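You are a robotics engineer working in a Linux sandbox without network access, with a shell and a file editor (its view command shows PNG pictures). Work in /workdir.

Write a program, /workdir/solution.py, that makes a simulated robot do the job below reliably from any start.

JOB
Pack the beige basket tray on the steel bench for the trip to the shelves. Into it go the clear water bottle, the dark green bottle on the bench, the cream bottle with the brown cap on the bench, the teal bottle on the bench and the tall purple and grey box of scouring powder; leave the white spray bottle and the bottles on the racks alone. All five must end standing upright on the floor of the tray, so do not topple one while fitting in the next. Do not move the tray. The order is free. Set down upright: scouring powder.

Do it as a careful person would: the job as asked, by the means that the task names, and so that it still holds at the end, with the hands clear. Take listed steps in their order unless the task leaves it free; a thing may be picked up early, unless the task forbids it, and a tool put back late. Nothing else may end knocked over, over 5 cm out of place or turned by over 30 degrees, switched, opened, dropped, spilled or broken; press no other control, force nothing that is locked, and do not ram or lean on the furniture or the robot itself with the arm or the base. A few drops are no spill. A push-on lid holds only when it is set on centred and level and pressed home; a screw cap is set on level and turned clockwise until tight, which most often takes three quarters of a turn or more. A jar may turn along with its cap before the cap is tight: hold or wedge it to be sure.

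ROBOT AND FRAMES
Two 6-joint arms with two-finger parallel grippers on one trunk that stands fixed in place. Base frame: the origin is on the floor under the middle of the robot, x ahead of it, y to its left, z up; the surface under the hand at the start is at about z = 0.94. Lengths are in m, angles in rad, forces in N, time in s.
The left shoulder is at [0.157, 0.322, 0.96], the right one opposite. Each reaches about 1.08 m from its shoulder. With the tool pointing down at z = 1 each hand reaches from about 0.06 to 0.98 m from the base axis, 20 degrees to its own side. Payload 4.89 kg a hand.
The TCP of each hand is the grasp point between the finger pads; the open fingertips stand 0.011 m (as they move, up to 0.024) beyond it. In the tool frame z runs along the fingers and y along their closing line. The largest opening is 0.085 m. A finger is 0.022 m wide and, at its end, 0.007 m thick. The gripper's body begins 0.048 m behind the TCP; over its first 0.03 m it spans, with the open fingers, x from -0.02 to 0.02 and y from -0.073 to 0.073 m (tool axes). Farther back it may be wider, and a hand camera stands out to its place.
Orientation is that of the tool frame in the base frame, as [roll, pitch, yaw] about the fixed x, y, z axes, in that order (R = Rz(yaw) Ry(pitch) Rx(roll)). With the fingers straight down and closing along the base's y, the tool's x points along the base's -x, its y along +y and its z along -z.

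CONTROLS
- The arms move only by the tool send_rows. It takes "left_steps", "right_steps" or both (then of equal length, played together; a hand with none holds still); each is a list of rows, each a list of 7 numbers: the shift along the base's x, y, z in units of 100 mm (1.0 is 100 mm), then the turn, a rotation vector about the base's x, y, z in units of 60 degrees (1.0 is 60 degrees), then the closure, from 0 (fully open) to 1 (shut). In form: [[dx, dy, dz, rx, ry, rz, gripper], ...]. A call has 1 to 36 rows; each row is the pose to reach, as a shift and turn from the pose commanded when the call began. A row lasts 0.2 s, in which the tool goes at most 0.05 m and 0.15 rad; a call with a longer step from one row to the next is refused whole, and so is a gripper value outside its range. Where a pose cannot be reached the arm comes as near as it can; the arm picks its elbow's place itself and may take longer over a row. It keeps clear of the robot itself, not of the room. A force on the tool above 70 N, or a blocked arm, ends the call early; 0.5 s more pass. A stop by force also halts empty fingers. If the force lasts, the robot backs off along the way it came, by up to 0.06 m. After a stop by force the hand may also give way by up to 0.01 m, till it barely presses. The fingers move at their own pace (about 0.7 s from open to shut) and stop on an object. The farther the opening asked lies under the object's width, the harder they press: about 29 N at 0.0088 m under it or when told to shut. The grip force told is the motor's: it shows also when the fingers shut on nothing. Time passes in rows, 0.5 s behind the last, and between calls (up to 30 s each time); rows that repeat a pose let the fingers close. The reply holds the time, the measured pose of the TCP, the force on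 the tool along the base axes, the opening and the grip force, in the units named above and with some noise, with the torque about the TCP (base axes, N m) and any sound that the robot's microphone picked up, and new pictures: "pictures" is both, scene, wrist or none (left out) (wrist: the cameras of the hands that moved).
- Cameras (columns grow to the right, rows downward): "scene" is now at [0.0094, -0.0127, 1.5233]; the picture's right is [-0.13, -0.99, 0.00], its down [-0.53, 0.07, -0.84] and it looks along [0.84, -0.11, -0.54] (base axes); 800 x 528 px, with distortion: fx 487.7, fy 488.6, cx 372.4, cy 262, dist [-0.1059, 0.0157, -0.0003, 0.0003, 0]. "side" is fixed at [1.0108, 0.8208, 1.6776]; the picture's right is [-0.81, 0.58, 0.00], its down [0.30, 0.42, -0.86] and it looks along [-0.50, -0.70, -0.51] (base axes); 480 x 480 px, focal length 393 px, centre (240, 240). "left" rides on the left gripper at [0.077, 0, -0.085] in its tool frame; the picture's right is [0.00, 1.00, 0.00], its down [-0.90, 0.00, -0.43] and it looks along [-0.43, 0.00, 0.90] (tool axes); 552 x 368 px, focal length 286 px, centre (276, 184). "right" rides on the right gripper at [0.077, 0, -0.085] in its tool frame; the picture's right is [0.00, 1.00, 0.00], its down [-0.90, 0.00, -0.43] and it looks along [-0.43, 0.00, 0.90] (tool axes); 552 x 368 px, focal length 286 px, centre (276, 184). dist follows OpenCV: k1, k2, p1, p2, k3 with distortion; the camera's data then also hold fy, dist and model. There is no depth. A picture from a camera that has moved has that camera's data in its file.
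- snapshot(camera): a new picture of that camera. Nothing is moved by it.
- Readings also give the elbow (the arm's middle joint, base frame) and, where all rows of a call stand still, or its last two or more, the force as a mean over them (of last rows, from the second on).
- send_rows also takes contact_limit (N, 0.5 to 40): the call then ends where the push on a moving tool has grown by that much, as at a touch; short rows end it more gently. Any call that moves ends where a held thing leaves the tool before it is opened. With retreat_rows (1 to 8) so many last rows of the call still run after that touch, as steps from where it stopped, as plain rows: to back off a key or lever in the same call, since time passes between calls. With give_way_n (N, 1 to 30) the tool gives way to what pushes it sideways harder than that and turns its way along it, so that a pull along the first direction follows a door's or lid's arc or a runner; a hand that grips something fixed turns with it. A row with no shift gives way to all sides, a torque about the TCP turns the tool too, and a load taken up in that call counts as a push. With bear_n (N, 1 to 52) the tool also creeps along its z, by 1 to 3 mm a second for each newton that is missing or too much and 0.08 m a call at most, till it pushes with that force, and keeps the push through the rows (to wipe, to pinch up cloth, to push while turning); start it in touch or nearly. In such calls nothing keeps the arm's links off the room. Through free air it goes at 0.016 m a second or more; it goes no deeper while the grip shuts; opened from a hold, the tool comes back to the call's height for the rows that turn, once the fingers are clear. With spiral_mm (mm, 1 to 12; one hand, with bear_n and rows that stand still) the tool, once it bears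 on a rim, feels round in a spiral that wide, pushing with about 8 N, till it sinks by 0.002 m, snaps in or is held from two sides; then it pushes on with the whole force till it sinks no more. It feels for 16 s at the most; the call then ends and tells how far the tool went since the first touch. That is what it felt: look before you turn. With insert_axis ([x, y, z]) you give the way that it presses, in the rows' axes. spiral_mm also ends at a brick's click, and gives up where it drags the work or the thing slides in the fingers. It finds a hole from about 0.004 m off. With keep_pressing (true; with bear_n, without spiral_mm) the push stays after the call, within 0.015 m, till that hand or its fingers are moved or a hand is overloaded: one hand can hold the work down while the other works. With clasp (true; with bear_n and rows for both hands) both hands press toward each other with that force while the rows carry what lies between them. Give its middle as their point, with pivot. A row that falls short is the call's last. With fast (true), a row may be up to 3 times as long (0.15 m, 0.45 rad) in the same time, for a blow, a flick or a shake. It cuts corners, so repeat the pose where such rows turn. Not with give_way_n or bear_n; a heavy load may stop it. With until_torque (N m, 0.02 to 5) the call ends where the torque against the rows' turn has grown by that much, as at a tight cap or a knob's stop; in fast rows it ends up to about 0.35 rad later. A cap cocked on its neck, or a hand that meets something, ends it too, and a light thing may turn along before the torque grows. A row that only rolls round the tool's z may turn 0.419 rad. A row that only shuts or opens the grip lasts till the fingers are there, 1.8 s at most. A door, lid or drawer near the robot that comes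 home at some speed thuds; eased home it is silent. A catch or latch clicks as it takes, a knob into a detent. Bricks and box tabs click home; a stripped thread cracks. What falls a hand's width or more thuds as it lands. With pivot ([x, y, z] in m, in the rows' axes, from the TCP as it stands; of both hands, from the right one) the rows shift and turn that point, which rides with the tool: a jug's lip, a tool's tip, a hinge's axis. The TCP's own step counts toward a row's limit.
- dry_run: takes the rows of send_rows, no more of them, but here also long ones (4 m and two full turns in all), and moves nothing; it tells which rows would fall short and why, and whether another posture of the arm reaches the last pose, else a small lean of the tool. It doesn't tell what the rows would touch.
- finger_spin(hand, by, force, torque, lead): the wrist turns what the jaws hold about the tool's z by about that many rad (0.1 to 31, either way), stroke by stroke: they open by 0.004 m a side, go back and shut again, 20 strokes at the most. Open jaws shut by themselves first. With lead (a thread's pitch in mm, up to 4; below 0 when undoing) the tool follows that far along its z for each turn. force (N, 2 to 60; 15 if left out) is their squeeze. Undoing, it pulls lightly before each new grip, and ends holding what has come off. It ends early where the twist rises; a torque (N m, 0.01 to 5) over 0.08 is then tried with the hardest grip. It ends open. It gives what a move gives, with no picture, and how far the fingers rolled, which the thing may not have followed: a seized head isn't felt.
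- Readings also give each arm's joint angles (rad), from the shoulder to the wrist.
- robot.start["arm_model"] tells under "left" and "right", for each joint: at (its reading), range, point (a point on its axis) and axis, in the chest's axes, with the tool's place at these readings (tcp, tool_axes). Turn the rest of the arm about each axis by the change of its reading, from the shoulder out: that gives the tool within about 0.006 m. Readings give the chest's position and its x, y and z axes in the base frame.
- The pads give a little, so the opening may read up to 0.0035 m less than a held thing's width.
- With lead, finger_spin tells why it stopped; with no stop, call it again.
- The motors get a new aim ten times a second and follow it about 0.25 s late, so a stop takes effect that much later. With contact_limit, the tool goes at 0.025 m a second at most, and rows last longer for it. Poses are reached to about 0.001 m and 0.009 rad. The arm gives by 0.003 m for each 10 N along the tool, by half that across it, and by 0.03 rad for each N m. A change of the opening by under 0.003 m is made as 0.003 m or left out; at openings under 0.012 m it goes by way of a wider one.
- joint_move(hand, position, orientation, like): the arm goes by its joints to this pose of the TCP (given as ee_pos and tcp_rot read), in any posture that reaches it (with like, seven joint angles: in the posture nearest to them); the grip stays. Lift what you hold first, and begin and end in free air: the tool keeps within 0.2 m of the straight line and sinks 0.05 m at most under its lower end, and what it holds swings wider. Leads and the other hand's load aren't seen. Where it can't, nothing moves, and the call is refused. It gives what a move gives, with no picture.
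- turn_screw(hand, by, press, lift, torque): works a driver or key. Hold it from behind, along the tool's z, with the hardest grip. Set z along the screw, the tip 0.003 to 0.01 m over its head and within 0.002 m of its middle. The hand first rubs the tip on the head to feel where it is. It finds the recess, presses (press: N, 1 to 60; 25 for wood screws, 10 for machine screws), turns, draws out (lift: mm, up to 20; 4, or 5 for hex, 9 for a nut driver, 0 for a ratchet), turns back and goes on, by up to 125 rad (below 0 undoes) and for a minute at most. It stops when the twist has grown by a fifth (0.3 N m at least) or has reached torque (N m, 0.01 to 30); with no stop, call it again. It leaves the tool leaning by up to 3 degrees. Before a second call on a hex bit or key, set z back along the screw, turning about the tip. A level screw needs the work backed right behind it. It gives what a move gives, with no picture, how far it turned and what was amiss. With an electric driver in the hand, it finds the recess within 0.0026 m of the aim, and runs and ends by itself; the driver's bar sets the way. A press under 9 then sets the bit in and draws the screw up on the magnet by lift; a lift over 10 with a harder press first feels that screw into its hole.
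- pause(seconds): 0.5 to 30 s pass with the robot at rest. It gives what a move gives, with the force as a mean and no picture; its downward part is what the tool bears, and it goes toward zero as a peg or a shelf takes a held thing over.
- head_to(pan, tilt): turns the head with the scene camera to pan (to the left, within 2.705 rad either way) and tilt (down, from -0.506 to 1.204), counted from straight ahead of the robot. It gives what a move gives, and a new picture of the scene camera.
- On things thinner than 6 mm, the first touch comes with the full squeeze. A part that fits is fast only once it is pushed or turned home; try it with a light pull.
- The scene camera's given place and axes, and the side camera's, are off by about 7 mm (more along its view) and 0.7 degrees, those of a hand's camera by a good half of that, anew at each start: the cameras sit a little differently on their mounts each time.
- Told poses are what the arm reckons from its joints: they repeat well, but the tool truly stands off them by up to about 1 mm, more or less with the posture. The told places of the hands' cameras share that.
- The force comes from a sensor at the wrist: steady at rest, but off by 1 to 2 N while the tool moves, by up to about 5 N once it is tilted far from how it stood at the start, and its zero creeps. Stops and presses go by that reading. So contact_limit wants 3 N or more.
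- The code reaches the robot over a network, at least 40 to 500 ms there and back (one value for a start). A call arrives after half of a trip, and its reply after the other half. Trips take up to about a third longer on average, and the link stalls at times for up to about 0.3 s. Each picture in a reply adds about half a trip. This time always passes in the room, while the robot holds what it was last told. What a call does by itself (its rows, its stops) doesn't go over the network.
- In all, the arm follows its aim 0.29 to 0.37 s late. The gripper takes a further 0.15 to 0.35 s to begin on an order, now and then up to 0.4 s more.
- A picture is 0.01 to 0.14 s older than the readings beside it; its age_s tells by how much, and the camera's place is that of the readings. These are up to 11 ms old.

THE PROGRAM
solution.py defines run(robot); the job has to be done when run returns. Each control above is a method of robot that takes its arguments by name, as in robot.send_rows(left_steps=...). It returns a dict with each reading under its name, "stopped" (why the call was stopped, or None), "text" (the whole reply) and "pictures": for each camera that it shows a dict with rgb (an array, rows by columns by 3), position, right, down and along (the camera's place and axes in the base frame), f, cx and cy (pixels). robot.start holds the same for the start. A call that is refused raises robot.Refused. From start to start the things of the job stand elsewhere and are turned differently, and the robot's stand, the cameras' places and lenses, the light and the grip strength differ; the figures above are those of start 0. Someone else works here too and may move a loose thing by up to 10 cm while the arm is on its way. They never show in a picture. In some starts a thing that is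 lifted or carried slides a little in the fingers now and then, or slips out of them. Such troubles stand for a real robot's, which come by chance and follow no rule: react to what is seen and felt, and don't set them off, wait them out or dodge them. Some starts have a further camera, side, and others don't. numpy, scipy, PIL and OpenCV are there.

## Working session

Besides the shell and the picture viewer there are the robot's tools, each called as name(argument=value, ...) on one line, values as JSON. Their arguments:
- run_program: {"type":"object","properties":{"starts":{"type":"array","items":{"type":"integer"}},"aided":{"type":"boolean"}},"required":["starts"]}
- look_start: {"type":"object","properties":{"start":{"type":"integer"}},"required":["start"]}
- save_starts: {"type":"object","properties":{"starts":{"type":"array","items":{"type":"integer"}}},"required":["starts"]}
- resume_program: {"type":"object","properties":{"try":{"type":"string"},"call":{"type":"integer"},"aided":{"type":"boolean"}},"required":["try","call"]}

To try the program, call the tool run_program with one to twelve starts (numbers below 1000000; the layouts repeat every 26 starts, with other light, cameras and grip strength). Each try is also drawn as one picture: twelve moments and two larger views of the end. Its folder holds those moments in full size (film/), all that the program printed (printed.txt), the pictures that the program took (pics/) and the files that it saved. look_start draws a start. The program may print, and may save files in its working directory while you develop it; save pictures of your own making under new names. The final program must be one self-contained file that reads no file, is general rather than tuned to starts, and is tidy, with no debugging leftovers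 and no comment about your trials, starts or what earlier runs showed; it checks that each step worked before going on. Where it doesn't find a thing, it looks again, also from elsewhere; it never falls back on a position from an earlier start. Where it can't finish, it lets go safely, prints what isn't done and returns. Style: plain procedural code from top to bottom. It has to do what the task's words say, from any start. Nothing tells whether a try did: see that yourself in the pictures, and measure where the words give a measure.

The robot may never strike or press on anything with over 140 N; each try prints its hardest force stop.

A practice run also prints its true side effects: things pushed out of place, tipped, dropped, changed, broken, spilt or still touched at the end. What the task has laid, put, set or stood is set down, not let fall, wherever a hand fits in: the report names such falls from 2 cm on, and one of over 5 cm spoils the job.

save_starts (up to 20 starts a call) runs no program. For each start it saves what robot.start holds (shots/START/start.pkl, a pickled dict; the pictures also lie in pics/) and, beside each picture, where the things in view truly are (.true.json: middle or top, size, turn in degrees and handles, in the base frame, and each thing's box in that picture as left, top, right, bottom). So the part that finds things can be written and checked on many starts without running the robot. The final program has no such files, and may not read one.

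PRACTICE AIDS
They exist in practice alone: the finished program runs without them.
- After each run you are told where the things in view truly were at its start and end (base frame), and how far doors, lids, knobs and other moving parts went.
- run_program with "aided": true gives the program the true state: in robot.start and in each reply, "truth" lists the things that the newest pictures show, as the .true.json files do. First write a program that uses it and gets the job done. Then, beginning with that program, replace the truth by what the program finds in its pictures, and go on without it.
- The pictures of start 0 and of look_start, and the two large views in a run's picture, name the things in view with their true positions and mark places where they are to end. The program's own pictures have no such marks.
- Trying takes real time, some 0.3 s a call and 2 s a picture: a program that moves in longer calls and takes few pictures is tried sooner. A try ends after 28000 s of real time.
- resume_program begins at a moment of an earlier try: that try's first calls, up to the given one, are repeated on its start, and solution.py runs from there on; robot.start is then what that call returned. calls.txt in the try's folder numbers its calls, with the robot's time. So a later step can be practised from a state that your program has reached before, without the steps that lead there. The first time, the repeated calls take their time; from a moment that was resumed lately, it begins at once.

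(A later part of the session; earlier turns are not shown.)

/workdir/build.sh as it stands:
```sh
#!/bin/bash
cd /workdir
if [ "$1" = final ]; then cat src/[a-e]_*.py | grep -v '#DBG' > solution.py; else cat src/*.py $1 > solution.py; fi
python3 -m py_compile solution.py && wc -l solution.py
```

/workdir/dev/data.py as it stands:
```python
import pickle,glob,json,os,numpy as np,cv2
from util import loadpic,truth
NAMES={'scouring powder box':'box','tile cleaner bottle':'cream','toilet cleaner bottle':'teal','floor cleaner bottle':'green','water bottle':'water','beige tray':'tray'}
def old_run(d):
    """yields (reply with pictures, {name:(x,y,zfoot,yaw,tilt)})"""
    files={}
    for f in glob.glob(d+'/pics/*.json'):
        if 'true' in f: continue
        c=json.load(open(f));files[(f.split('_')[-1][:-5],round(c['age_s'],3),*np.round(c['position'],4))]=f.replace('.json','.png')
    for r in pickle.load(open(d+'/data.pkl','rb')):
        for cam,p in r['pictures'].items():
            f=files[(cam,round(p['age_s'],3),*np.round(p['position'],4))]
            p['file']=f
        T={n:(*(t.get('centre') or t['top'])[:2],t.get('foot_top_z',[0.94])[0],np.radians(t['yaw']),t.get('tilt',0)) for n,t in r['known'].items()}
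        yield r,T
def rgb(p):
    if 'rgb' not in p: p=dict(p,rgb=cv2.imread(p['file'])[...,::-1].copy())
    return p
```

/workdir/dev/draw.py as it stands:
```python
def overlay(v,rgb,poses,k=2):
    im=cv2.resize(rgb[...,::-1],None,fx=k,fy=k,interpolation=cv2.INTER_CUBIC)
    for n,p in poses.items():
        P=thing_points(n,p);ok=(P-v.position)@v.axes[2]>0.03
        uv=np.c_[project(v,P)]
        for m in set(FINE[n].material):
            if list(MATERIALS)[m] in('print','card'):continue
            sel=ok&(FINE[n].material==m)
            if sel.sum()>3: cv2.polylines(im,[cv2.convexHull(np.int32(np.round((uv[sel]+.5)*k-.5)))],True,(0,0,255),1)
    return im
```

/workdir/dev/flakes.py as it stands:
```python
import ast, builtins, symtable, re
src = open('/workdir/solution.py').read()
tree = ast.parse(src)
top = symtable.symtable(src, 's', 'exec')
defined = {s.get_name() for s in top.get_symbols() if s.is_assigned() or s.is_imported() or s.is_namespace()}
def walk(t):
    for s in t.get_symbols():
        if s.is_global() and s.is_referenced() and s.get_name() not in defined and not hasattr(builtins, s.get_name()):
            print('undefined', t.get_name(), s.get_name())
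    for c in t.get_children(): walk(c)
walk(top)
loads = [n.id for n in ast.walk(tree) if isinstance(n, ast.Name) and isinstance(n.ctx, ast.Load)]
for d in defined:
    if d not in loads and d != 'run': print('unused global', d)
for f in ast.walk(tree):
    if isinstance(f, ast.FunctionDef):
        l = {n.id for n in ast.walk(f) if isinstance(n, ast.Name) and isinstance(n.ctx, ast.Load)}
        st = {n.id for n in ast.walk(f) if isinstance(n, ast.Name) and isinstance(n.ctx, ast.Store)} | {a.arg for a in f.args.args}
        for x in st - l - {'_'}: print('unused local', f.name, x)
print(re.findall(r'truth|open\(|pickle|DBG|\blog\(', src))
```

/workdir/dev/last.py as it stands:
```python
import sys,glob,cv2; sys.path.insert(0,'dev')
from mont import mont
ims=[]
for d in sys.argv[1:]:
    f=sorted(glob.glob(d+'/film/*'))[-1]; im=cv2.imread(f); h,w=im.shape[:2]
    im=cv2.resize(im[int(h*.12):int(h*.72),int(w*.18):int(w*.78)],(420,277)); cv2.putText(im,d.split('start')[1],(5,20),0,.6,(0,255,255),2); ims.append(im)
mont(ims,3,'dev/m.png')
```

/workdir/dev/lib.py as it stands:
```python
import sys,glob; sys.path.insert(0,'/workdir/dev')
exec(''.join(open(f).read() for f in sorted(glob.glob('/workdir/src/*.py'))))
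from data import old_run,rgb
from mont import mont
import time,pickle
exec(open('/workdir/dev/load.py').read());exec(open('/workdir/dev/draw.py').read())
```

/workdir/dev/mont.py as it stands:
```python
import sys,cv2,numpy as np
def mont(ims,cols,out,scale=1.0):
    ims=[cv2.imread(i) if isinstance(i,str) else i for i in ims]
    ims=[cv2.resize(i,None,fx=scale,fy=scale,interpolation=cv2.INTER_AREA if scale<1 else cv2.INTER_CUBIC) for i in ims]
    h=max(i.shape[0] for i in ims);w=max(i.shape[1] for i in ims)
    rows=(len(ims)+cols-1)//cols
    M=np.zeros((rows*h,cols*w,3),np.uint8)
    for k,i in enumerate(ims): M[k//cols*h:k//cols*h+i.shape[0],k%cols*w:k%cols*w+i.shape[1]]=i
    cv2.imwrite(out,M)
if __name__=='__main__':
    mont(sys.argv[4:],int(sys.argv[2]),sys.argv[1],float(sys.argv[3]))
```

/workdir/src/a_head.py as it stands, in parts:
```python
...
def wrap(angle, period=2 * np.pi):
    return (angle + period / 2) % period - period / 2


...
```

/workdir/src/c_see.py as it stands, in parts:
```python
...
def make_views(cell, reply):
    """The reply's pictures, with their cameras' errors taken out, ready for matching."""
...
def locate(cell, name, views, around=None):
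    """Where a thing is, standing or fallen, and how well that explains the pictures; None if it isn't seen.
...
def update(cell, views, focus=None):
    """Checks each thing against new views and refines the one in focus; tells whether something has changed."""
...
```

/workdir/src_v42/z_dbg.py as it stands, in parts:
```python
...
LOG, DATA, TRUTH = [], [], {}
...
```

```bash
cd /workdir && cat > dev/t_way2.py <<'E'
exec(open('dev/lib.py').read())
from multiprocessing import Pool
SET=pickle.load(open('dev/boxset.pkl','rb'))
def job(s):
    cell=SimpleNamespace(**s['cell']);views=make_views(cell,s['reply']);p=cell.poses['box'];right=s['heading']+np.pi*(s['group']==18)
    LOG.clear()
    if len(views)==3:
        cell.poses={n:q for n,q in cell.poses.items() if n!='box'};cell.first=SimpleNamespace(poses={},views=views)
        q,_=locate(cell,'box',views,p)
        return f"{s['group']} parked "+('NONE' if q is None else f"{'ok' if abs(wrap(q[4]-right))<.3 else 'WRONG'} {np.round((q[:2]-0.01*np.array([np.cos(q[4]),np.sin(q[4])])-s['truth']['centre'][:2])*1000).astype(int)} "+[l for l in LOG if 'way' in l][0][13:])
    cell.lost=set();cell.failures=[];cell.first=SimpleNamespace(poses={},views=views)
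    if abs(wrap(p[4]-right))>1: return None
    ch=update(cell,views,'box');q=cell.poses['box']
    return None if not ch and not cell.lost and abs(wrap(q[4]-right))<.3 else f"{s['group']} close changed={ch} lost={cell.lost} heading error {wrap(q[4]-right):.2f}"
seen=set();S=[]
for s in SET:
    k=(s['group'],len(s['reply']['pictures']),s['run'])
    if k not in seen: seen.add(k);S.append(s)
cv2.setNumThreads(0)
print(len(S),*[r for r in map(job,S) if r],sep='\n')
E
timeout 575 python3 dev/t_way2.py
```

```text
40
0 parked ok [ 3 -1] [170.4 133.2]
1 parked ok [ 1 -2] [129.6 124.4]
2 parked ok [-2  0] [97.2 87.8]
3 parked ok [ 2 -8] [140.6 116.7]
3 parked ok [ 1 -8] [140.2 116.4]
4 parked ok [ 2 -7] [145.1 118.4]
5 parked ok [ 3 -8] [137.9 109.2]
3 parked ok [ 1 -8] [140.1 116.8]
6 parked ok [ 3 -9] [134.3 117.3]
7 parked ok [ 3 -9] [138.8 119.6]
8 parked ok [ 4 -2] [166.8 132.8]
9 parked ok [ 3 -1] [179.6 154.8]
10 parked ok [ 0 -2] [191.4 138.7]
11 parked ok [-1 -1] [165.5 130.4]
12 parked ok [-1 -2] [170.2 155.6]
12 close changed=True lost=set() heading error 0.20
13 parked ok [-1  1] [166.7 131.6]
14 parked ok [2 0] [158.7 132.4]
14 close changed=True lost=set() heading error -0.01
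15 parked ok [3 0] [133.3 114.4]
17 parked ok [5 0] [150.2 131.6]
18 parked ok [-3 -3] [127.4 124.9]
```

```bash
cd /workdir && cat > dev/t_tmp.py <<'E'
exec(open('dev/lib.py').read())
SET=pickle.load(open('dev/boxset.pkl','rb'))
for s in SET:
    if s['group'] in (12,14) and len(s['reply']['pictures'])==2:
        cell=SimpleNamespace(**s['cell']);views=make_views(cell,s['reply']);cell.lost=set();cell.failures=[];cell.first=SimpleNamespace(poses={},views=views)
        print(s['run'],s['truth']['centre'],s['truth']['yaw'],np.round(cell.poses['box'],3));LOG.clear();update(cell,views,'box');print(*[l[:150] for l in LOG if 'locate' not in l and 'shown' not in l],sep='\n')
E
timeout 500 python3 dev/t_tmp.py; grep -E "MOVE|refit box|LOST|handled" runs/025_start217/log.txt | cut -c1-140 | head -14
```

```text
025_start217 [0.822, 0.235, 0.977] 59.0 [ 0.817  0.238 -0.531  1.577  2.602  0.   ]
  look ['left', 'scene'] tray q0.79/0.88 cream q-0.38/1.00 teal q0.00/0.00 green q0.62/0.64 water q0.79/1.00 box q0.47/1.00
   MOVED cream [ 0.868 -0.227  0.247  0.     0.     0.   ]
   refit box [-1.  2. 13. 74. 12.  0.]
025_start221 [0.752, 0.231, 0.977] 130.0 [0.762 0.228 2.724 1.624 5.865 0.   ]
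  look ['left', 'scene'] tray q0.83/0.89 cream q-0.65/1.00 teal q0.78/1.00 green q0.78/1.00 water q0.73/1.00 box q0.46/0.96
   MOVED cream [0.996 0.122 1.098 0.589 3.327 0.   ]
   refit box [ 0.  0.  3. -2. -1.  0.]
MOVE cream right c1.2 [ 0.862 -0.228  1.164  0.235  0.5  ] [ 0.636 -0.179  0.048  0.     0.     0.003] 0.5
  handled cream True
MOVE box left c3.1 [ 0.726  0.282  1.107 -1.167  0.   ] [ 0.605 -0.076  0.343  0.     0.     0.003] 0.0
   refit box [ 1.  1. -4.  0.  0.  0.]
  handled box False
MOVE box left c2.0 [0.74  0.25  0.998 1.976 0.   ] [ 0.813  0.24  -0.531  1.592  2.618  0.   ] 0.0
   refit box [  2.   0. -10. -22. -13.   0.]
  handled box True
MOVE box left c6.5 [ 0.75   0.277  0.982 -0.524  0.96 ] [ 0.77   0.265 -1.881  0.     1.268  0.   ] -0.63
   refit box [  3.  -2.  -0. -15. -15.   0.]
  handled box True
MOVE box left c1.9 [ 0.774  0.264  1.111 -0.31   0.1  ] [ 0.605 -0.076 -2.806  0.     1.252  0.003] 0.1
   refit box [ 0. -2.  3.  0.  0.  0.]
  handled box True
```

```bash
cd /workdir && ./build.sh final && python3 dev/flakes.py; awk 'length>120' solution.py | wc -l; grep -cE "DBG|truth|pickle|open\(|trace|record\(" solution.py; rm -rf src_v47 && cp -r src src_v47 && cp solution.py final_v47.py && md5sum solution.py
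```

```text
1363 solution.py
unused global _
['log(']
0
0
80e6b366c21e7bd5db33e45c9987d02f  solution.py
```

run_program(starts=[286,287,288,289,290,291,292,293,294,295,296,297])

```text
start 286: the program ran to its end; ended at 313 s after 119 calls; force stops 0; side effects: none; picture: runs/047_start286/film.png
truly, at the start (base frame, m): scouring powder box middle [0.866, 0.297, 1.04], turned 0.0 degrees; beige tray top [0.744, -0.136, 0.943], turned 51.0 degrees; tile cleaner bottle middle [0.829, 0.18, 1.051], turned 173.0 degrees; toilet cleaner bottle middle [0.77, -0.48, 1.051], turned 158.0 degrees; floor cleaner bottle middle [0.559, -0.566, 1.051], turned -171.0 degrees; water bottle middle [0.473, 0.282, 1.046], turned 2.0 degrees; lid middle [0.473, 0.282, 1.15], turned 2.0 degrees; bottle cap middle [0.559, -0.566, 1.156], turned -171.0 degrees; basket tray middle [0.744, -0.136, 0.978], turned 51.0 degrees; bottle cap middle [0.77, -0.48, 1.156], turned 158.0 degrees
truly, at the end (base frame, m): scouring powder box middle [0.753, -0.027, 1.043], turned -39.0 degrees; beige tray top [0.744, -0.136, 0.943], turned 51.0 degrees; tile cleaner bottle middle [0.844, -0.086, 1.054], turned 144.0 degrees; toilet cleaner bottle middle [0.79, -0.185, 1.054], turned 81.0 degrees; floor cleaner bottle middle [0.712, -0.252, 1.054], turned 139.0 degrees; water bottle middle [0.66, -0.138, 1.049], turned -24.0 degrees
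truly, parts that move: price checker switch turns from 8 (shut) to -8 (open) degrees: 8 at the start, 8 to 8 on the way, 8 at the end; print key slides from 0 (shut) to 3 (open) mm: -0 at the start, -0 to -0 on the way, -0 at the end; printer switch turns from 8 (shut) to -8 (open) degrees: 8 at the start, 8 to 8 on the way, 8 at the end; printer lid turns from 0 (shut) to 100 (open) degrees: -0 at the start, -0 to -0 on the way, -0 at the end; kitchen scale tare button slides from 0 (shut) to 2 (open) mm: -0 at the start, -0 to -0 on the way, -0 at the end; top drawer unit drawer slides from 0 (shut) to 465 (open) mm: 0 at the start, 0 to 0 on the way, 0 at the end
All five things stand upright in the tray.

start 287: the program ran to its end; ended at 302 s after 109 calls; force stops 0; side effects: none; picture: runs/047_start287/film.png
truly, at the start (base frame, m): scouring powder box middle [0.74, 0.391, 1.04], turned -65.0 degrees; beige tray top [0.541, -0.099, 0.943], turned -49.0 degrees; tile cleaner bottle middle [0.933, 0.081, 1.051], turned 82.0 degrees; toilet cleaner bottle middle [0.915, -0.434, 1.051], turned -109.0 degrees; floor cleaner bottle middle [0.498, -0.427, 1.051], turned -135.0 degrees; water bottle middle [0.47, 0.336, 1.046], turned -127.0 degrees; lid middle [0.47, 0.336, 1.15], turned -127.0 degrees; bottle cap middle [0.498, -0.427, 1.156], turned -135.0 degrees; basket tray middle [0.541, -0.099, 0.978], turned -49.0 degrees
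truly, at the end (base frame, m): scouring powder box middle [0.545, -0.019, 1.043], turned -52.0 degrees; beige tray top [0.541, -0.099, 0.943], turned -49.0 degrees; tile cleaner bottle middle [0.645, -0.113, 1.054], turned 141.0 degrees; toilet cleaner bottle middle [0.59, -0.2, 1.054], turned -132.0 degrees; floor cleaner bottle middle [0.497, -0.151, 1.054], turned -96.0 degrees; water bottle middle [0.425, -0.073, 1.049], turned -131.0 degrees; bottle cap middle [0.59, -0.2, 1.159], turned -132.0 degrees; bottle cap middle [0.497, -0.151, 1.159], turned -96.0 degrees
truly, parts that move: price checker switch turns from 8 (shut) to -8 (open) degrees: 8 at the start, 8 to 8 on the way, 8 at the end; print key slides from 0 (shut) to 3 (open) mm: -0 at the start, -0 to -0 on the way, -0 at the end; kitchen scale tare button slides from 0 (shut) to 2 (open) mm: -0 at the start, -0 to -0 on the way, -0 at the end; top drawer unit drawer slides from 0 (shut) to 465 (open) mm: 0 at the start, 0 to 0 on the way, 0 at the end; printer switch turns from 8 (shut) to -8 (open) degrees: 8 at the start, 8 to 8 on the way, 8 at the end; printer lid turns from 0 (shut) to 100 (open) degrees: -0 at the start, -0 to -0 on the way, -0 at the end
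All five things stand upright in the tray.

start 288: the program ran to its end; ended at 290 s after 106 calls; force stops 0; side effects: none; picture: runs/047_start288/film.png
truly, at the start (base frame, m): scouring powder box middle [0.831, 0.303, 1.04], turned -114.0 degrees; beige tray top [0.601, 0.0, 0.943], turned -107.0 degrees; tile cleaner bottle middle [0.876, -0.159, 1.051], turned 26.0 degrees; toilet cleaner bottle middle [0.793, -0.357, 1.051], turned -100.0 degrees; floor cleaner bottle middle [0.591, -0.279, 1.051], turned 102.0 degrees; water bottle middle [0.565, 0.36, 1.046], turned -129.0 degrees; bottle cap middle [0.591, -0.279, 1.156], turned 102.0 degrees; lid middle [0.565, 0.36, 1.15], turned -129.0 degrees; bottle cap middle [0.793, -0.357, 1.156], turned -100.0 degrees; basket tray middle [0.601, 0.0, 0.978], turned -107.0 degrees; bottle cap middle [0.876, -0.159, 1.156], turned 26.0 degrees
truly, at the end (base frame, m): scouring powder box middle [0.685, 0.07, 1.043], turned 160.0 degrees; beige tray top [0.601, 0.0, 0.943], turned -107.0 degrees; tile cleaner bottle middle [0.637, -0.02, 1.054], turned -23.0 degrees; toilet cleaner bottle middle [0.625, -0.115, 1.054], turned -35.0 degrees; floor cleaner bottle middle [0.506, -0.066, 1.054], turned 99.0 degrees; water bottle middle [0.568, 0.108, 1.049], turned -132.0 degrees
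truly, parts that move: print key slides from 0 (shut) to 3 (open) mm: -0 at the start, -0 to -0 on the way, -0 at the end; printer switch turns from 8 (shut) to -8 (open) degrees: 8 at the start, 8 to 8 on the way, 8 at the end; price checker switch turns from 8 (shut) to -8 (open) degrees: 8 at the start, 8 to 8 on the way, 8 at the end; printer lid turns from 0 (shut) to 100 (open) degrees: -0 at the start, -0 to -0 on the way, -0 at the end; kitchen scale tare button slides from 0 (shut) to 2 (open) mm: -0 at the start, -0 to -0 on the way, -0 at the end; top drawer unit drawer slides from 0 (shut) to 465 (open) mm: 0 at the start, 0 to 0 on the way, 0 at the end
All five things stand upright in the tray.

start 289: the program ran to its end; ended at 284 s after 112 calls; force stops 0; side effects: none; picture: runs/047_start289/film.png
truly, at the start (base frame, m): scouring powder box middle [0.573, 0.295, 1.04], turned -69.0 degrees; beige tray top [0.65, -0.05, 0.943], turned -90.0 degrees; tile cleaner bottle middle [0.876, -0.189, 1.051], turned 180.0 degrees; toilet cleaner bottle middle [0.902, -0.422, 1.051], turned -144.0 degrees; floor cleaner bottle middle [0.726, -0.321, 1.051], turned 91.0 degrees; water bottle middle [0.462, 0.218, 1.046], turned 162.0 degrees; lid middle [0.462, 0.218, 1.15], turned 162.0 degrees; bottle cap middle [0.726, -0.321, 1.156], turned 91.0 degrees; basket tray middle [0.65, -0.05, 0.978], turned -90.0 degrees; bottle cap middle [0.876, -0.189, 1.156], turned 180.0 degrees
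truly, at the end (base frame, m): scouring powder box middle [0.592, -0.008, 1.043], turned -95.0 degrees; beige tray top [0.65, -0.05, 0.943], turned -90.0 degrees; tile cleaner bottle middle [0.704, -0.051, 1.054], turned 144.0 degrees; toilet cleaner bottle middle [0.706, -0.15, 1.054], turned 157.0 degrees; floor cleaner bottle middle [0.579, -0.141, 1.054], turned 112.0 degrees; water bottle middle [0.72, 0.051, 1.049], turned 162.0 degrees
truly, parts that move: print key slides from 0 (shut) to 3 (open) mm: -0 at the start, -0 to -0 on the way, -0 at the end; printer switch turns from 8 (shut) to -8 (open) degrees: 8 at the start, 8 to 8 on the way, 8 at the end; price checker switch turns from 8 (shut) to -8 (open) degrees: 8 at the start, 8 to 8 on the way, 8 at the end; printer lid turns from 0 (shut) to 100 (open) degrees: -0 at the start, -0 to -0 on the way, -0 at the end; top drawer unit drawer slides from 0 (shut) to 465 (open) mm: 0 at the start, 0 to 0 on the way, 0 at the end
All five things stand upright in the tray.

start 290: the program ran to its end; ended at 301 s after 112 calls; force stops 0; side effects: none; picture: runs/047_start290/film.png
truly, at the start (base frame, m): scouring powder box middle [0.805, 0.245, 1.04], turned 119.0 degrees; beige tray top [0.65, -0.05, 0.943], turned -90.0 degrees; tile cleaner bottle middle [0.94, -0.22, 1.051], turned 133.0 degrees; toilet cleaner bottle middle [0.759, -0.509, 1.051], turned -12.0 degrees; floor cleaner bottle middle [0.63, -0.529, 1.051], turned 52.0 degrees; water bottle middle [0.69, 0.193, 1.046], turned -83.0 degrees; lid middle [0.69, 0.193, 1.15], turned -83.0 degrees; basket tray middle [0.65, -0.05, 0.978], turned -90.0 degrees; bottle cap middle [0.63, -0.529, 1.156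], turned 52.0 degrees
truly, at the end (base frame, m): scouring powder box middle [0.713, 0.038, 1.043], turned -180.0 degrees; beige tray top [0.65, -0.05, 0.943], turned -90.0 degrees; tile cleaner bottle middle [0.699, -0.062, 1.054], turned 155.0 degrees; toilet cleaner bottle middle [0.699, -0.158, 1.054], turned -4.0 degrees; floor cleaner bottle middle [0.58, -0.136, 1.054], turned 77.0 degrees; water bottle middle [0.58, 0.05, 1.049], turned -82.0 degrees
truly, parts that move: print key slides from 0 (shut) to 3 (open) mm: -0 at the start, -0 to -0 on the way, -0 at the end; printer switch turns from 8 (shut) to -8 (open) degrees: 8 at the start, 8 to 8 on the way, 8 at the end; price checker switch turns from 8 (shut) to -8 (open) degrees: 8 at the start, 8 to 8 on the way, 8 at the end; printer lid turns from 0 (shut) to 100 (open) degrees: -0 at the start, -0 to -0 on the way, -0 at the end; top drawer unit drawer slides from 0 (shut) to 465 (open) mm: 0 at the start, 0 to 0 on the way, 0 at the end
All five things stand upright in the tray.

start 291: the program ran to its end; ended at 281 s after 107 calls; force stops 0; side effects: none; picture: runs/047_start291/film.png
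truly, at the start (base frame, m): scouring powder box middle [0.902, 0.24, 1.04], turned -165.0 degrees; beige tray top [0.578, 0.073, 0.943], turned -78.0 degrees; tile cleaner bottle middle [0.929, -0.06, 1.051], turned -134.0 degrees; toilet cleaner bottle middle [0.918, -0.381, 1.051], turned 51.0 degrees; floor cleaner bottle middle [0.595, -0.448, 1.051], turned -27.0 degrees; water bottle middle [0.607, 0.398, 1.046], turned -117.0 degrees; bottle cap middle [0.595, -0.448, 1.156], turned -27.0 degrees; lid middle [0.607, 0.398, 1.15], turned -117.0 degrees; basket tray middle [0.578, 0.073, 0.978], turned -78.0 degrees; bottle cap middle [0.918, -0.381, 1.156], turned 51.0 degrees; bottle cap middle [0.929, -0.06, 1.156], turned -134.0 degrees
truly, at the end (base frame, m): scouring powder box middle [0.623, 0.173, 1.043], turned 101.0 degrees; beige tray top [0.578, 0.073, 0.943], turned -78.0 degrees; tile cleaner bottle middle [0.629, 0.075, 1.054], turned 174.0 degrees; toilet cleaner bottle middle [0.654, -0.018, 1.054], turned 10.0 degrees; floor cleaner bottle middle [0.525, -0.014, 1.054], turned -66.0 degrees; water bottle middle [0.492, 0.158, 1.049], turned -117.0 degrees; lid middle [0.492, 0.158, 1.153], turned -117.0 degrees
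truly, parts that move: print key slides from 0 (shut) to 3 (open) mm: -0 at the start, -0 to -0 on the way, -0 at the end; printer switch turns from 8 (shut) to -8 (open) degrees: 8 at the start, 8 to 8 on the way, 8 at the end; price checker switch turns from 8 (shut) to -8 (open) degrees: 8 at the start, 8 to 8 on the way, 8 at the end; printer lid turns from 0 (shut) to 100 (open) degrees: -0 at the start, -0 to -0 on the way, -0 at the end; kitchen scale tare button slides from 0 (shut) to 2 (open) mm: -0 at the start, -0 to -0 on the way, -0 at the end; top drawer unit drawer slides from 0 (shut) to 465 (open) mm: 0 at the start, 0 to 0 on the way, 0 at the end
All five things stand upright in the tray.

start 292: the program ran to its end; ended at 279 s after 106 calls; force stops 0; side effects: none; picture: runs/047_start292/film.png
truly, at the start (base frame, m): scouring powder box middle [0.574, 0.355, 1.04], turned -46.0 degrees; beige tray top [0.748, -0.007, 0.943], turned -88.0 degrees; tile cleaner bottle middle [0.986, 0.116, 1.051], turned 164.0 degrees; toilet cleaner bottle middle [0.886, -0.277, 1.051], turned -12.0 degrees; floor cleaner bottle middle [0.555, -0.475, 1.051], turned -116.0 degrees; water bottle middle [0.529, 0.11, 1.046], turned 128.0 degrees; lid middle [0.529, 0.11, 1.15], turned 128.0 degrees; bottle cap middle [0.555, -0.475, 1.156], turned -116.0 degrees
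truly, at the end (base frame, m): scouring powder box middle [0.728, 0.082, 1.043], turned -13.0 degrees; beige tray top [0.748, -0.007, 0.943], turned -88.0 degrees; tile cleaner bottle middle [0.825, 0.025, 1.054], turned 86.0 degrees; toilet cleaner bottle middle [0.81, -0.101, 1.054], turned -43.0 degrees; floor cleaner bottle middle [0.691, -0.119, 1.054], turned -176.0 degrees; water bottle middle [0.68, -0.022, 1.049], turned 147.0 degrees
truly, parts that move: price checker switch turns from 8 (shut) to -8 (open) degrees: 8 at the start, 8 to 8 on the way, 8 at the end; kitchen scale tare button slides from 0 (shut) to 2 (open) mm: -0 at the start, -0 to -0 on the way, -0 at the end; print key slides from 0 (shut) to 3 (open) mm: -0 at the start, -0 to -0 on the way, -0 at the end; top drawer unit drawer slides from 0 (shut) to 465 (open) mm: 0 at the start, 0 to 0 on the way, 0 at the end; printer switch turns from 8 (shut) to -8 (open) degrees: 8 at the start, 8 to 8 on the way, 8 at the end; printer lid turns from 0 (shut) to 100 (open) degrees: -0 at the start, -0 to -0 on the way, -0 at the end
All five things stand upright in the tray.

start 293: the program ran to its end; ended at 290 s after 107 calls; force stops 0; side effects: none; picture: runs/047_start293/film.png
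truly, at the start (base frame, m): scouring powder box middle [0.78, 0.183, 1.04], turned -21.0 degrees; beige tray top [0.569, -0.082, 0.943], turned 2.0 degrees; tile cleaner bottle middle [0.897, 0.034, 1.051], turned -116.0 degrees; toilet cleaner bottle middle [0.733, -0.392, 1.051], turned 156.0 degrees; floor cleaner bottle middle [0.595, -0.286, 1.051], turned 1.0 degrees; water bottle middle [0.47, 0.316, 1.046], turned -69.0 degrees; bottle cap middle [0.595, -0.286, 1.156], turned 1.0 degrees; bottle cap middle [0.733, -0.392, 1.156], turned 156.0 degrees; basket tray middle [0.569, -0.082, 0.978], turned 2.0 degrees; lid middle [0.47, 0.316, 1.15], turned -69.0 degrees
truly, at the end (base frame, m): scouring powder box middle [0.594, -0.019, 1.043], turned -6.0 degrees; beige tray top [0.569, -0.082, 0.943], turned 2.0 degrees; tile cleaner bottle middle [0.676, -0.116, 1.054], turned -90.0 degrees; toilet cleaner bottle middle [0.578, -0.136, 1.054], turned 128.0 degrees; floor cleaner bottle middle [0.472, -0.146, 1.054], turned -54.0 degrees; water bottle middle [0.474, -0.017, 1.049], turned -71.0 degrees; bottle cap middle [0.472, -0.146, 1.159], turned -54.0 degrees
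truly, parts that move: price checker switch turns from 8 (shut) to -8 (open) degrees: 8 at the start, 8 to 8 on the way, 8 at the end; print key slides from 0 (shut) to 3 (open) mm: -0 at the start, -0 to -0 on the way, -0 at the end; printer switch turns from 8 (shut) to -8 (open) degrees: 8 at the start, 8 to 8 on the way, 8 at the end; top drawer unit drawer slides from 0 (shut) to 465 (open) mm: 0 at the start, 0 to 0 on the way, 0 at the end; kitchen scale tare button slides from 0 (shut) to 2 (open) mm: -0 at the start, -0 to -0 on the way, -0 at the end
All five things stand upright in the tray.

start 294: the program ran to its end; ended at 288 s after 106 calls; force stops 0; side effects: none; picture: runs/047_start294/film.png
truly, at the start (base frame, m): scouring powder box middle [0.531, 0.333, 1.04], turned -9.0 degrees; beige tray top [0.525, -0.022, 0.943], turned 4.0 degrees; tile cleaner bottle middle [0.884, 0.012, 1.051], turned 137.0 degrees; toilet cleaner bottle middle [0.689, -0.464, 1.051], turned -7.0 degrees; floor cleaner bottle middle [0.444, -0.37, 1.051], turned -57.0 degrees; water bottle middle [0.546, 0.217, 1.046], turned -12.0 degrees; lid middle [0.546, 0.217, 1.15], turned -12.0 degrees; bottle cap middle [0.444, -0.37, 1.156], turned -57.0 degrees; bottle cap middle [0.689, -0.464, 1.156], turned -7.0 degrees; basket tray middle [0.525, -0.022, 0.978], turned 4.0 degrees
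truly, at the end (base frame, m): scouring powder box middle [0.435, 0.03, 1.043], turned 1.0 degrees; beige tray top [0.525, -0.022, 0.943], turned 4.0 degrees; tile cleaner bottle middle [0.633, -0.062, 1.054], turned 98.0 degrees; toilet cleaner bottle middle [0.531, -0.075, 1.054], turned -60.0 degrees; floor cleaner bottle middle [0.429, -0.088, 1.054], turned -72.0 degrees; water bottle middle [0.563, 0.048, 1.049], turned -15.0 degrees
truly, parts that move: price checker switch turns from 8 (shut) to -8 (open) degrees: 8 at the start, 8 to 8 on the way, 8 at the end; print key slides from 0 (shut) to 3 (open) mm: -0 at the start, -0 to -0 on the way, -0 at the end; printer switch turns from 8 (shut) to -8 (open) degrees: 8 at the start, 8 to 8 on the way, 8 at the end; top drawer unit drawer slides from 0 (shut) to 465 (open) mm: 0 at the start, 0 to 0 on the way, 0 at the end
All five things stand upright in the tray.

start 295: the program ran to its end; ended at 290 s after 106 calls; force stops 0; side effects: none; picture: runs/047_start295/film.png
truly, at the start (base frame, m): scouring powder box middle [0.727, 0.283, 1.04], turned -157.0 degrees; beige tray top [0.582, -0.18, 0.943], turned 112.0 degrees; tile cleaner bottle middle [0.868, -0.226, 1.051], turned -166.0 degrees; toilet cleaner bottle middle [0.568, -0.601, 1.051], turned 43.0 degrees; floor cleaner bottle middle [0.539, -0.492, 1.051], turned -155.0 degrees; water bottle middle [0.407, 0.19, 1.046], turned -175.0 degrees; lid middle [0.407, 0.19, 1.15], turned -175.0 degrees; bottle cap middle [0.539, -0.492, 1.156], turned -155.0 degrees; bottle cap middle [0.568, -0.601, 1.156], turned 43.0 degrees; basket tray middle [0.582, -0.18, 0.978], turned 112.0 degrees; bottle cap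 middle [0.868, -0.226, 1.156], turned -166.0 degrees
truly, at the end (base frame, m): scouring powder box middle [0.604, -0.074, 1.043], turned -160.0 degrees; beige tray top [0.582, -0.18, 0.943], turned 112.0 degrees; tile cleaner bottle middle [0.633, -0.18, 1.054], turned -177.0 degrees; toilet cleaner bottle middle [0.534, -0.252, 1.054], turned 108.0 degrees; floor cleaner bottle middle [0.652, -0.274, 1.054], turned -161.0 degrees; water bottle middle [0.486, -0.116, 1.049], turned -175.0 degrees; bottle cap middle [0.534, -0.252, 1.159], turned 108.0 degrees; bottle cap middle [0.652, -0.274, 1.159], turned -161.0 degrees
truly, parts that move: print key slides from 0 (shut) to 3 (open) mm: -0 at the start, -0 to -0 on the way, -0 at the end; printer switch turns from 8 (shut) to -8 (open) degrees: 8 at the start, 8 to 8 on the way, 8 at the end; price checker switch turns from 8 (shut) to -8 (open) degrees: 8 at the start, 8 to 8 on the way, 8 at the end; printer lid turns from 0 (shut) to 100 (open) degrees: -0 at the start, -0 to -0 on the way, -0 at the end; kitchen scale tare button slides from 0 (shut) to 2 (open) mm: -0 at the start, -0 to -0 on the way, -0 at the end; top drawer unit drawer slides from 0 (shut) to 465 (open) mm: 0 at the start, 0 to 0 on the way, 0 at the end
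All five things stand upright in the tray.

start 296: the program ran to its end; ended at 274 s after 106 calls; force stops 0; side effects: none; picture: runs/047_start296/film.png
truly, at the start (base frame, m): scouring powder box middle [0.915, 0.209, 1.04], turned -68.0 degrees; beige tray top [0.595, -0.043, 0.943], turned 39.0 degrees; tile cleaner bottle middle [0.936, 0.031, 1.051], turned 140.0 degrees; toilet cleaner bottle middle [0.898, -0.203, 1.051], turned 94.0 degrees; floor cleaner bottle middle [0.572, -0.324, 1.051], turned 167.0 degrees; water bottle middle [0.501, 0.251, 1.046], turned -138.0 degrees; bottle cap middle [0.572, -0.324, 1.156], turned 167.0 degrees; basket tray middle [0.595, -0.043, 0.978], turned 39.0 degrees; lid middle [0.501, 0.251, 1.15], turned -138.0 degrees; bottle cap middle [0.898, -0.203, 1.156], turned 94.0 degrees
truly, at the end (base frame, m): scouring powder box middle [0.627, 0.06, 1.043], turned -144.0 degrees; beige tray top [0.595, -0.043, 0.943], turned 39.0 degrees; tile cleaner bottle middle [0.702, -0.029, 1.054], turned 165.0 degrees; toilet cleaner bottle middle [0.618, -0.093, 1.054], turned 143.0 degrees; floor cleaner bottle middle [0.549, -0.156, 1.054], turned 130.0 degrees; water bottle middle [0.49, -0.046, 1.049], turned -141.0 degrees
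truly, parts that move: price checker switch turns from 8 (shut) to -8 (open) degrees: 8 at the start, 8 to 8 on the way, 8 at the end; print key slides from 0 (shut) to 3 (open) mm: -0 at the start, -0 to -0 on the way, -0 at the end; printer switch turns from 8 (shut) to -8 (open) degrees: 8 at the start, 8 to 8 on the way, 8 at the end; kitchen scale tare button slides from 0 (shut) to 2 (open) mm: -0 at the start, -0 to -0 on the way, -0 at the end; printer lid turns from 0 (shut) to 100 (open) degrees: -0 at the start, -0 to -0 on the way, -0 at the end
All five things stand upright in the tray.

start 297: the program ran to its end; ended at 301 s after 106 calls; force stops 0; side effects: none; picture: runs/047_start297/film.png
truly, at the start (base frame, m): scouring powder box middle [0.574, 0.395, 1.04], turned -30.0 degrees; beige tray top [0.65, -0.05, 0.943], turned -90.0 degrees; tile cleaner bottle middle [0.956, 0.058, 1.051], turned -106.0 degrees; toilet cleaner bottle middle [0.842, -0.426, 1.051], turned -79.0 degrees; floor cleaner bottle middle [0.488, -0.306, 1.051], turned 139.0 degrees; water bottle middle [0.553, 0.21, 1.046], turned 43.0 degrees; bottle cap middle [0.488, -0.306, 1.156], turned 139.0 degrees; lid middle [0.553, 0.21, 1.15], turned 43.0 degrees; basket tray middle [0.65, -0.05, 0.978], turned -90.0 degrees
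truly, at the end (base frame, m): scouring powder box middle [0.597, 0.004, 1.043], turned -27.0 degrees; beige tray top [0.65, -0.05, 0.943], turned -90.0 degrees; tile cleaner bottle middle [0.699, -0.061, 1.054], turned -169.0 degrees; toilet cleaner bottle middle [0.702, -0.158, 1.054], turned -1.0 degrees; floor cleaner bottle middle [0.582, -0.133, 1.054], turned 102.0 degrees; water bottle middle [0.718, 0.048, 1.049], turned 39.0 degrees
truly, parts that move: price checker switch turns from 8 (shut) to -8 (open) degrees: 8 at the start, 8 to 8 on the way, 8 at the end; print key slides from 0 (shut) to 3 (open) mm: -0 at the start, -0 to -0 on the way, -0 at the end; printer switch turns from 8 (shut) to -8 (open) degrees: 8 at the start, 8 to 8 on the way, 8 at the end; top drawer unit drawer slides from 0 (shut) to 465 (open) mm: 0 at the start, 0 to 0 on the way, 0 at the end
All five things stand upright in the tray.
```

```bash
cd /workdir && python3 dev/last.py runs/047_start* && python3 -c "
import cv2; im=cv2.imread('dev/m.png'); cv2.imwrite('dev/m.png',cv2.resize(im,None,fx=.7,fy=.7,interpolation=cv2.INTER_AREA))"
```

```text
(no output)
```

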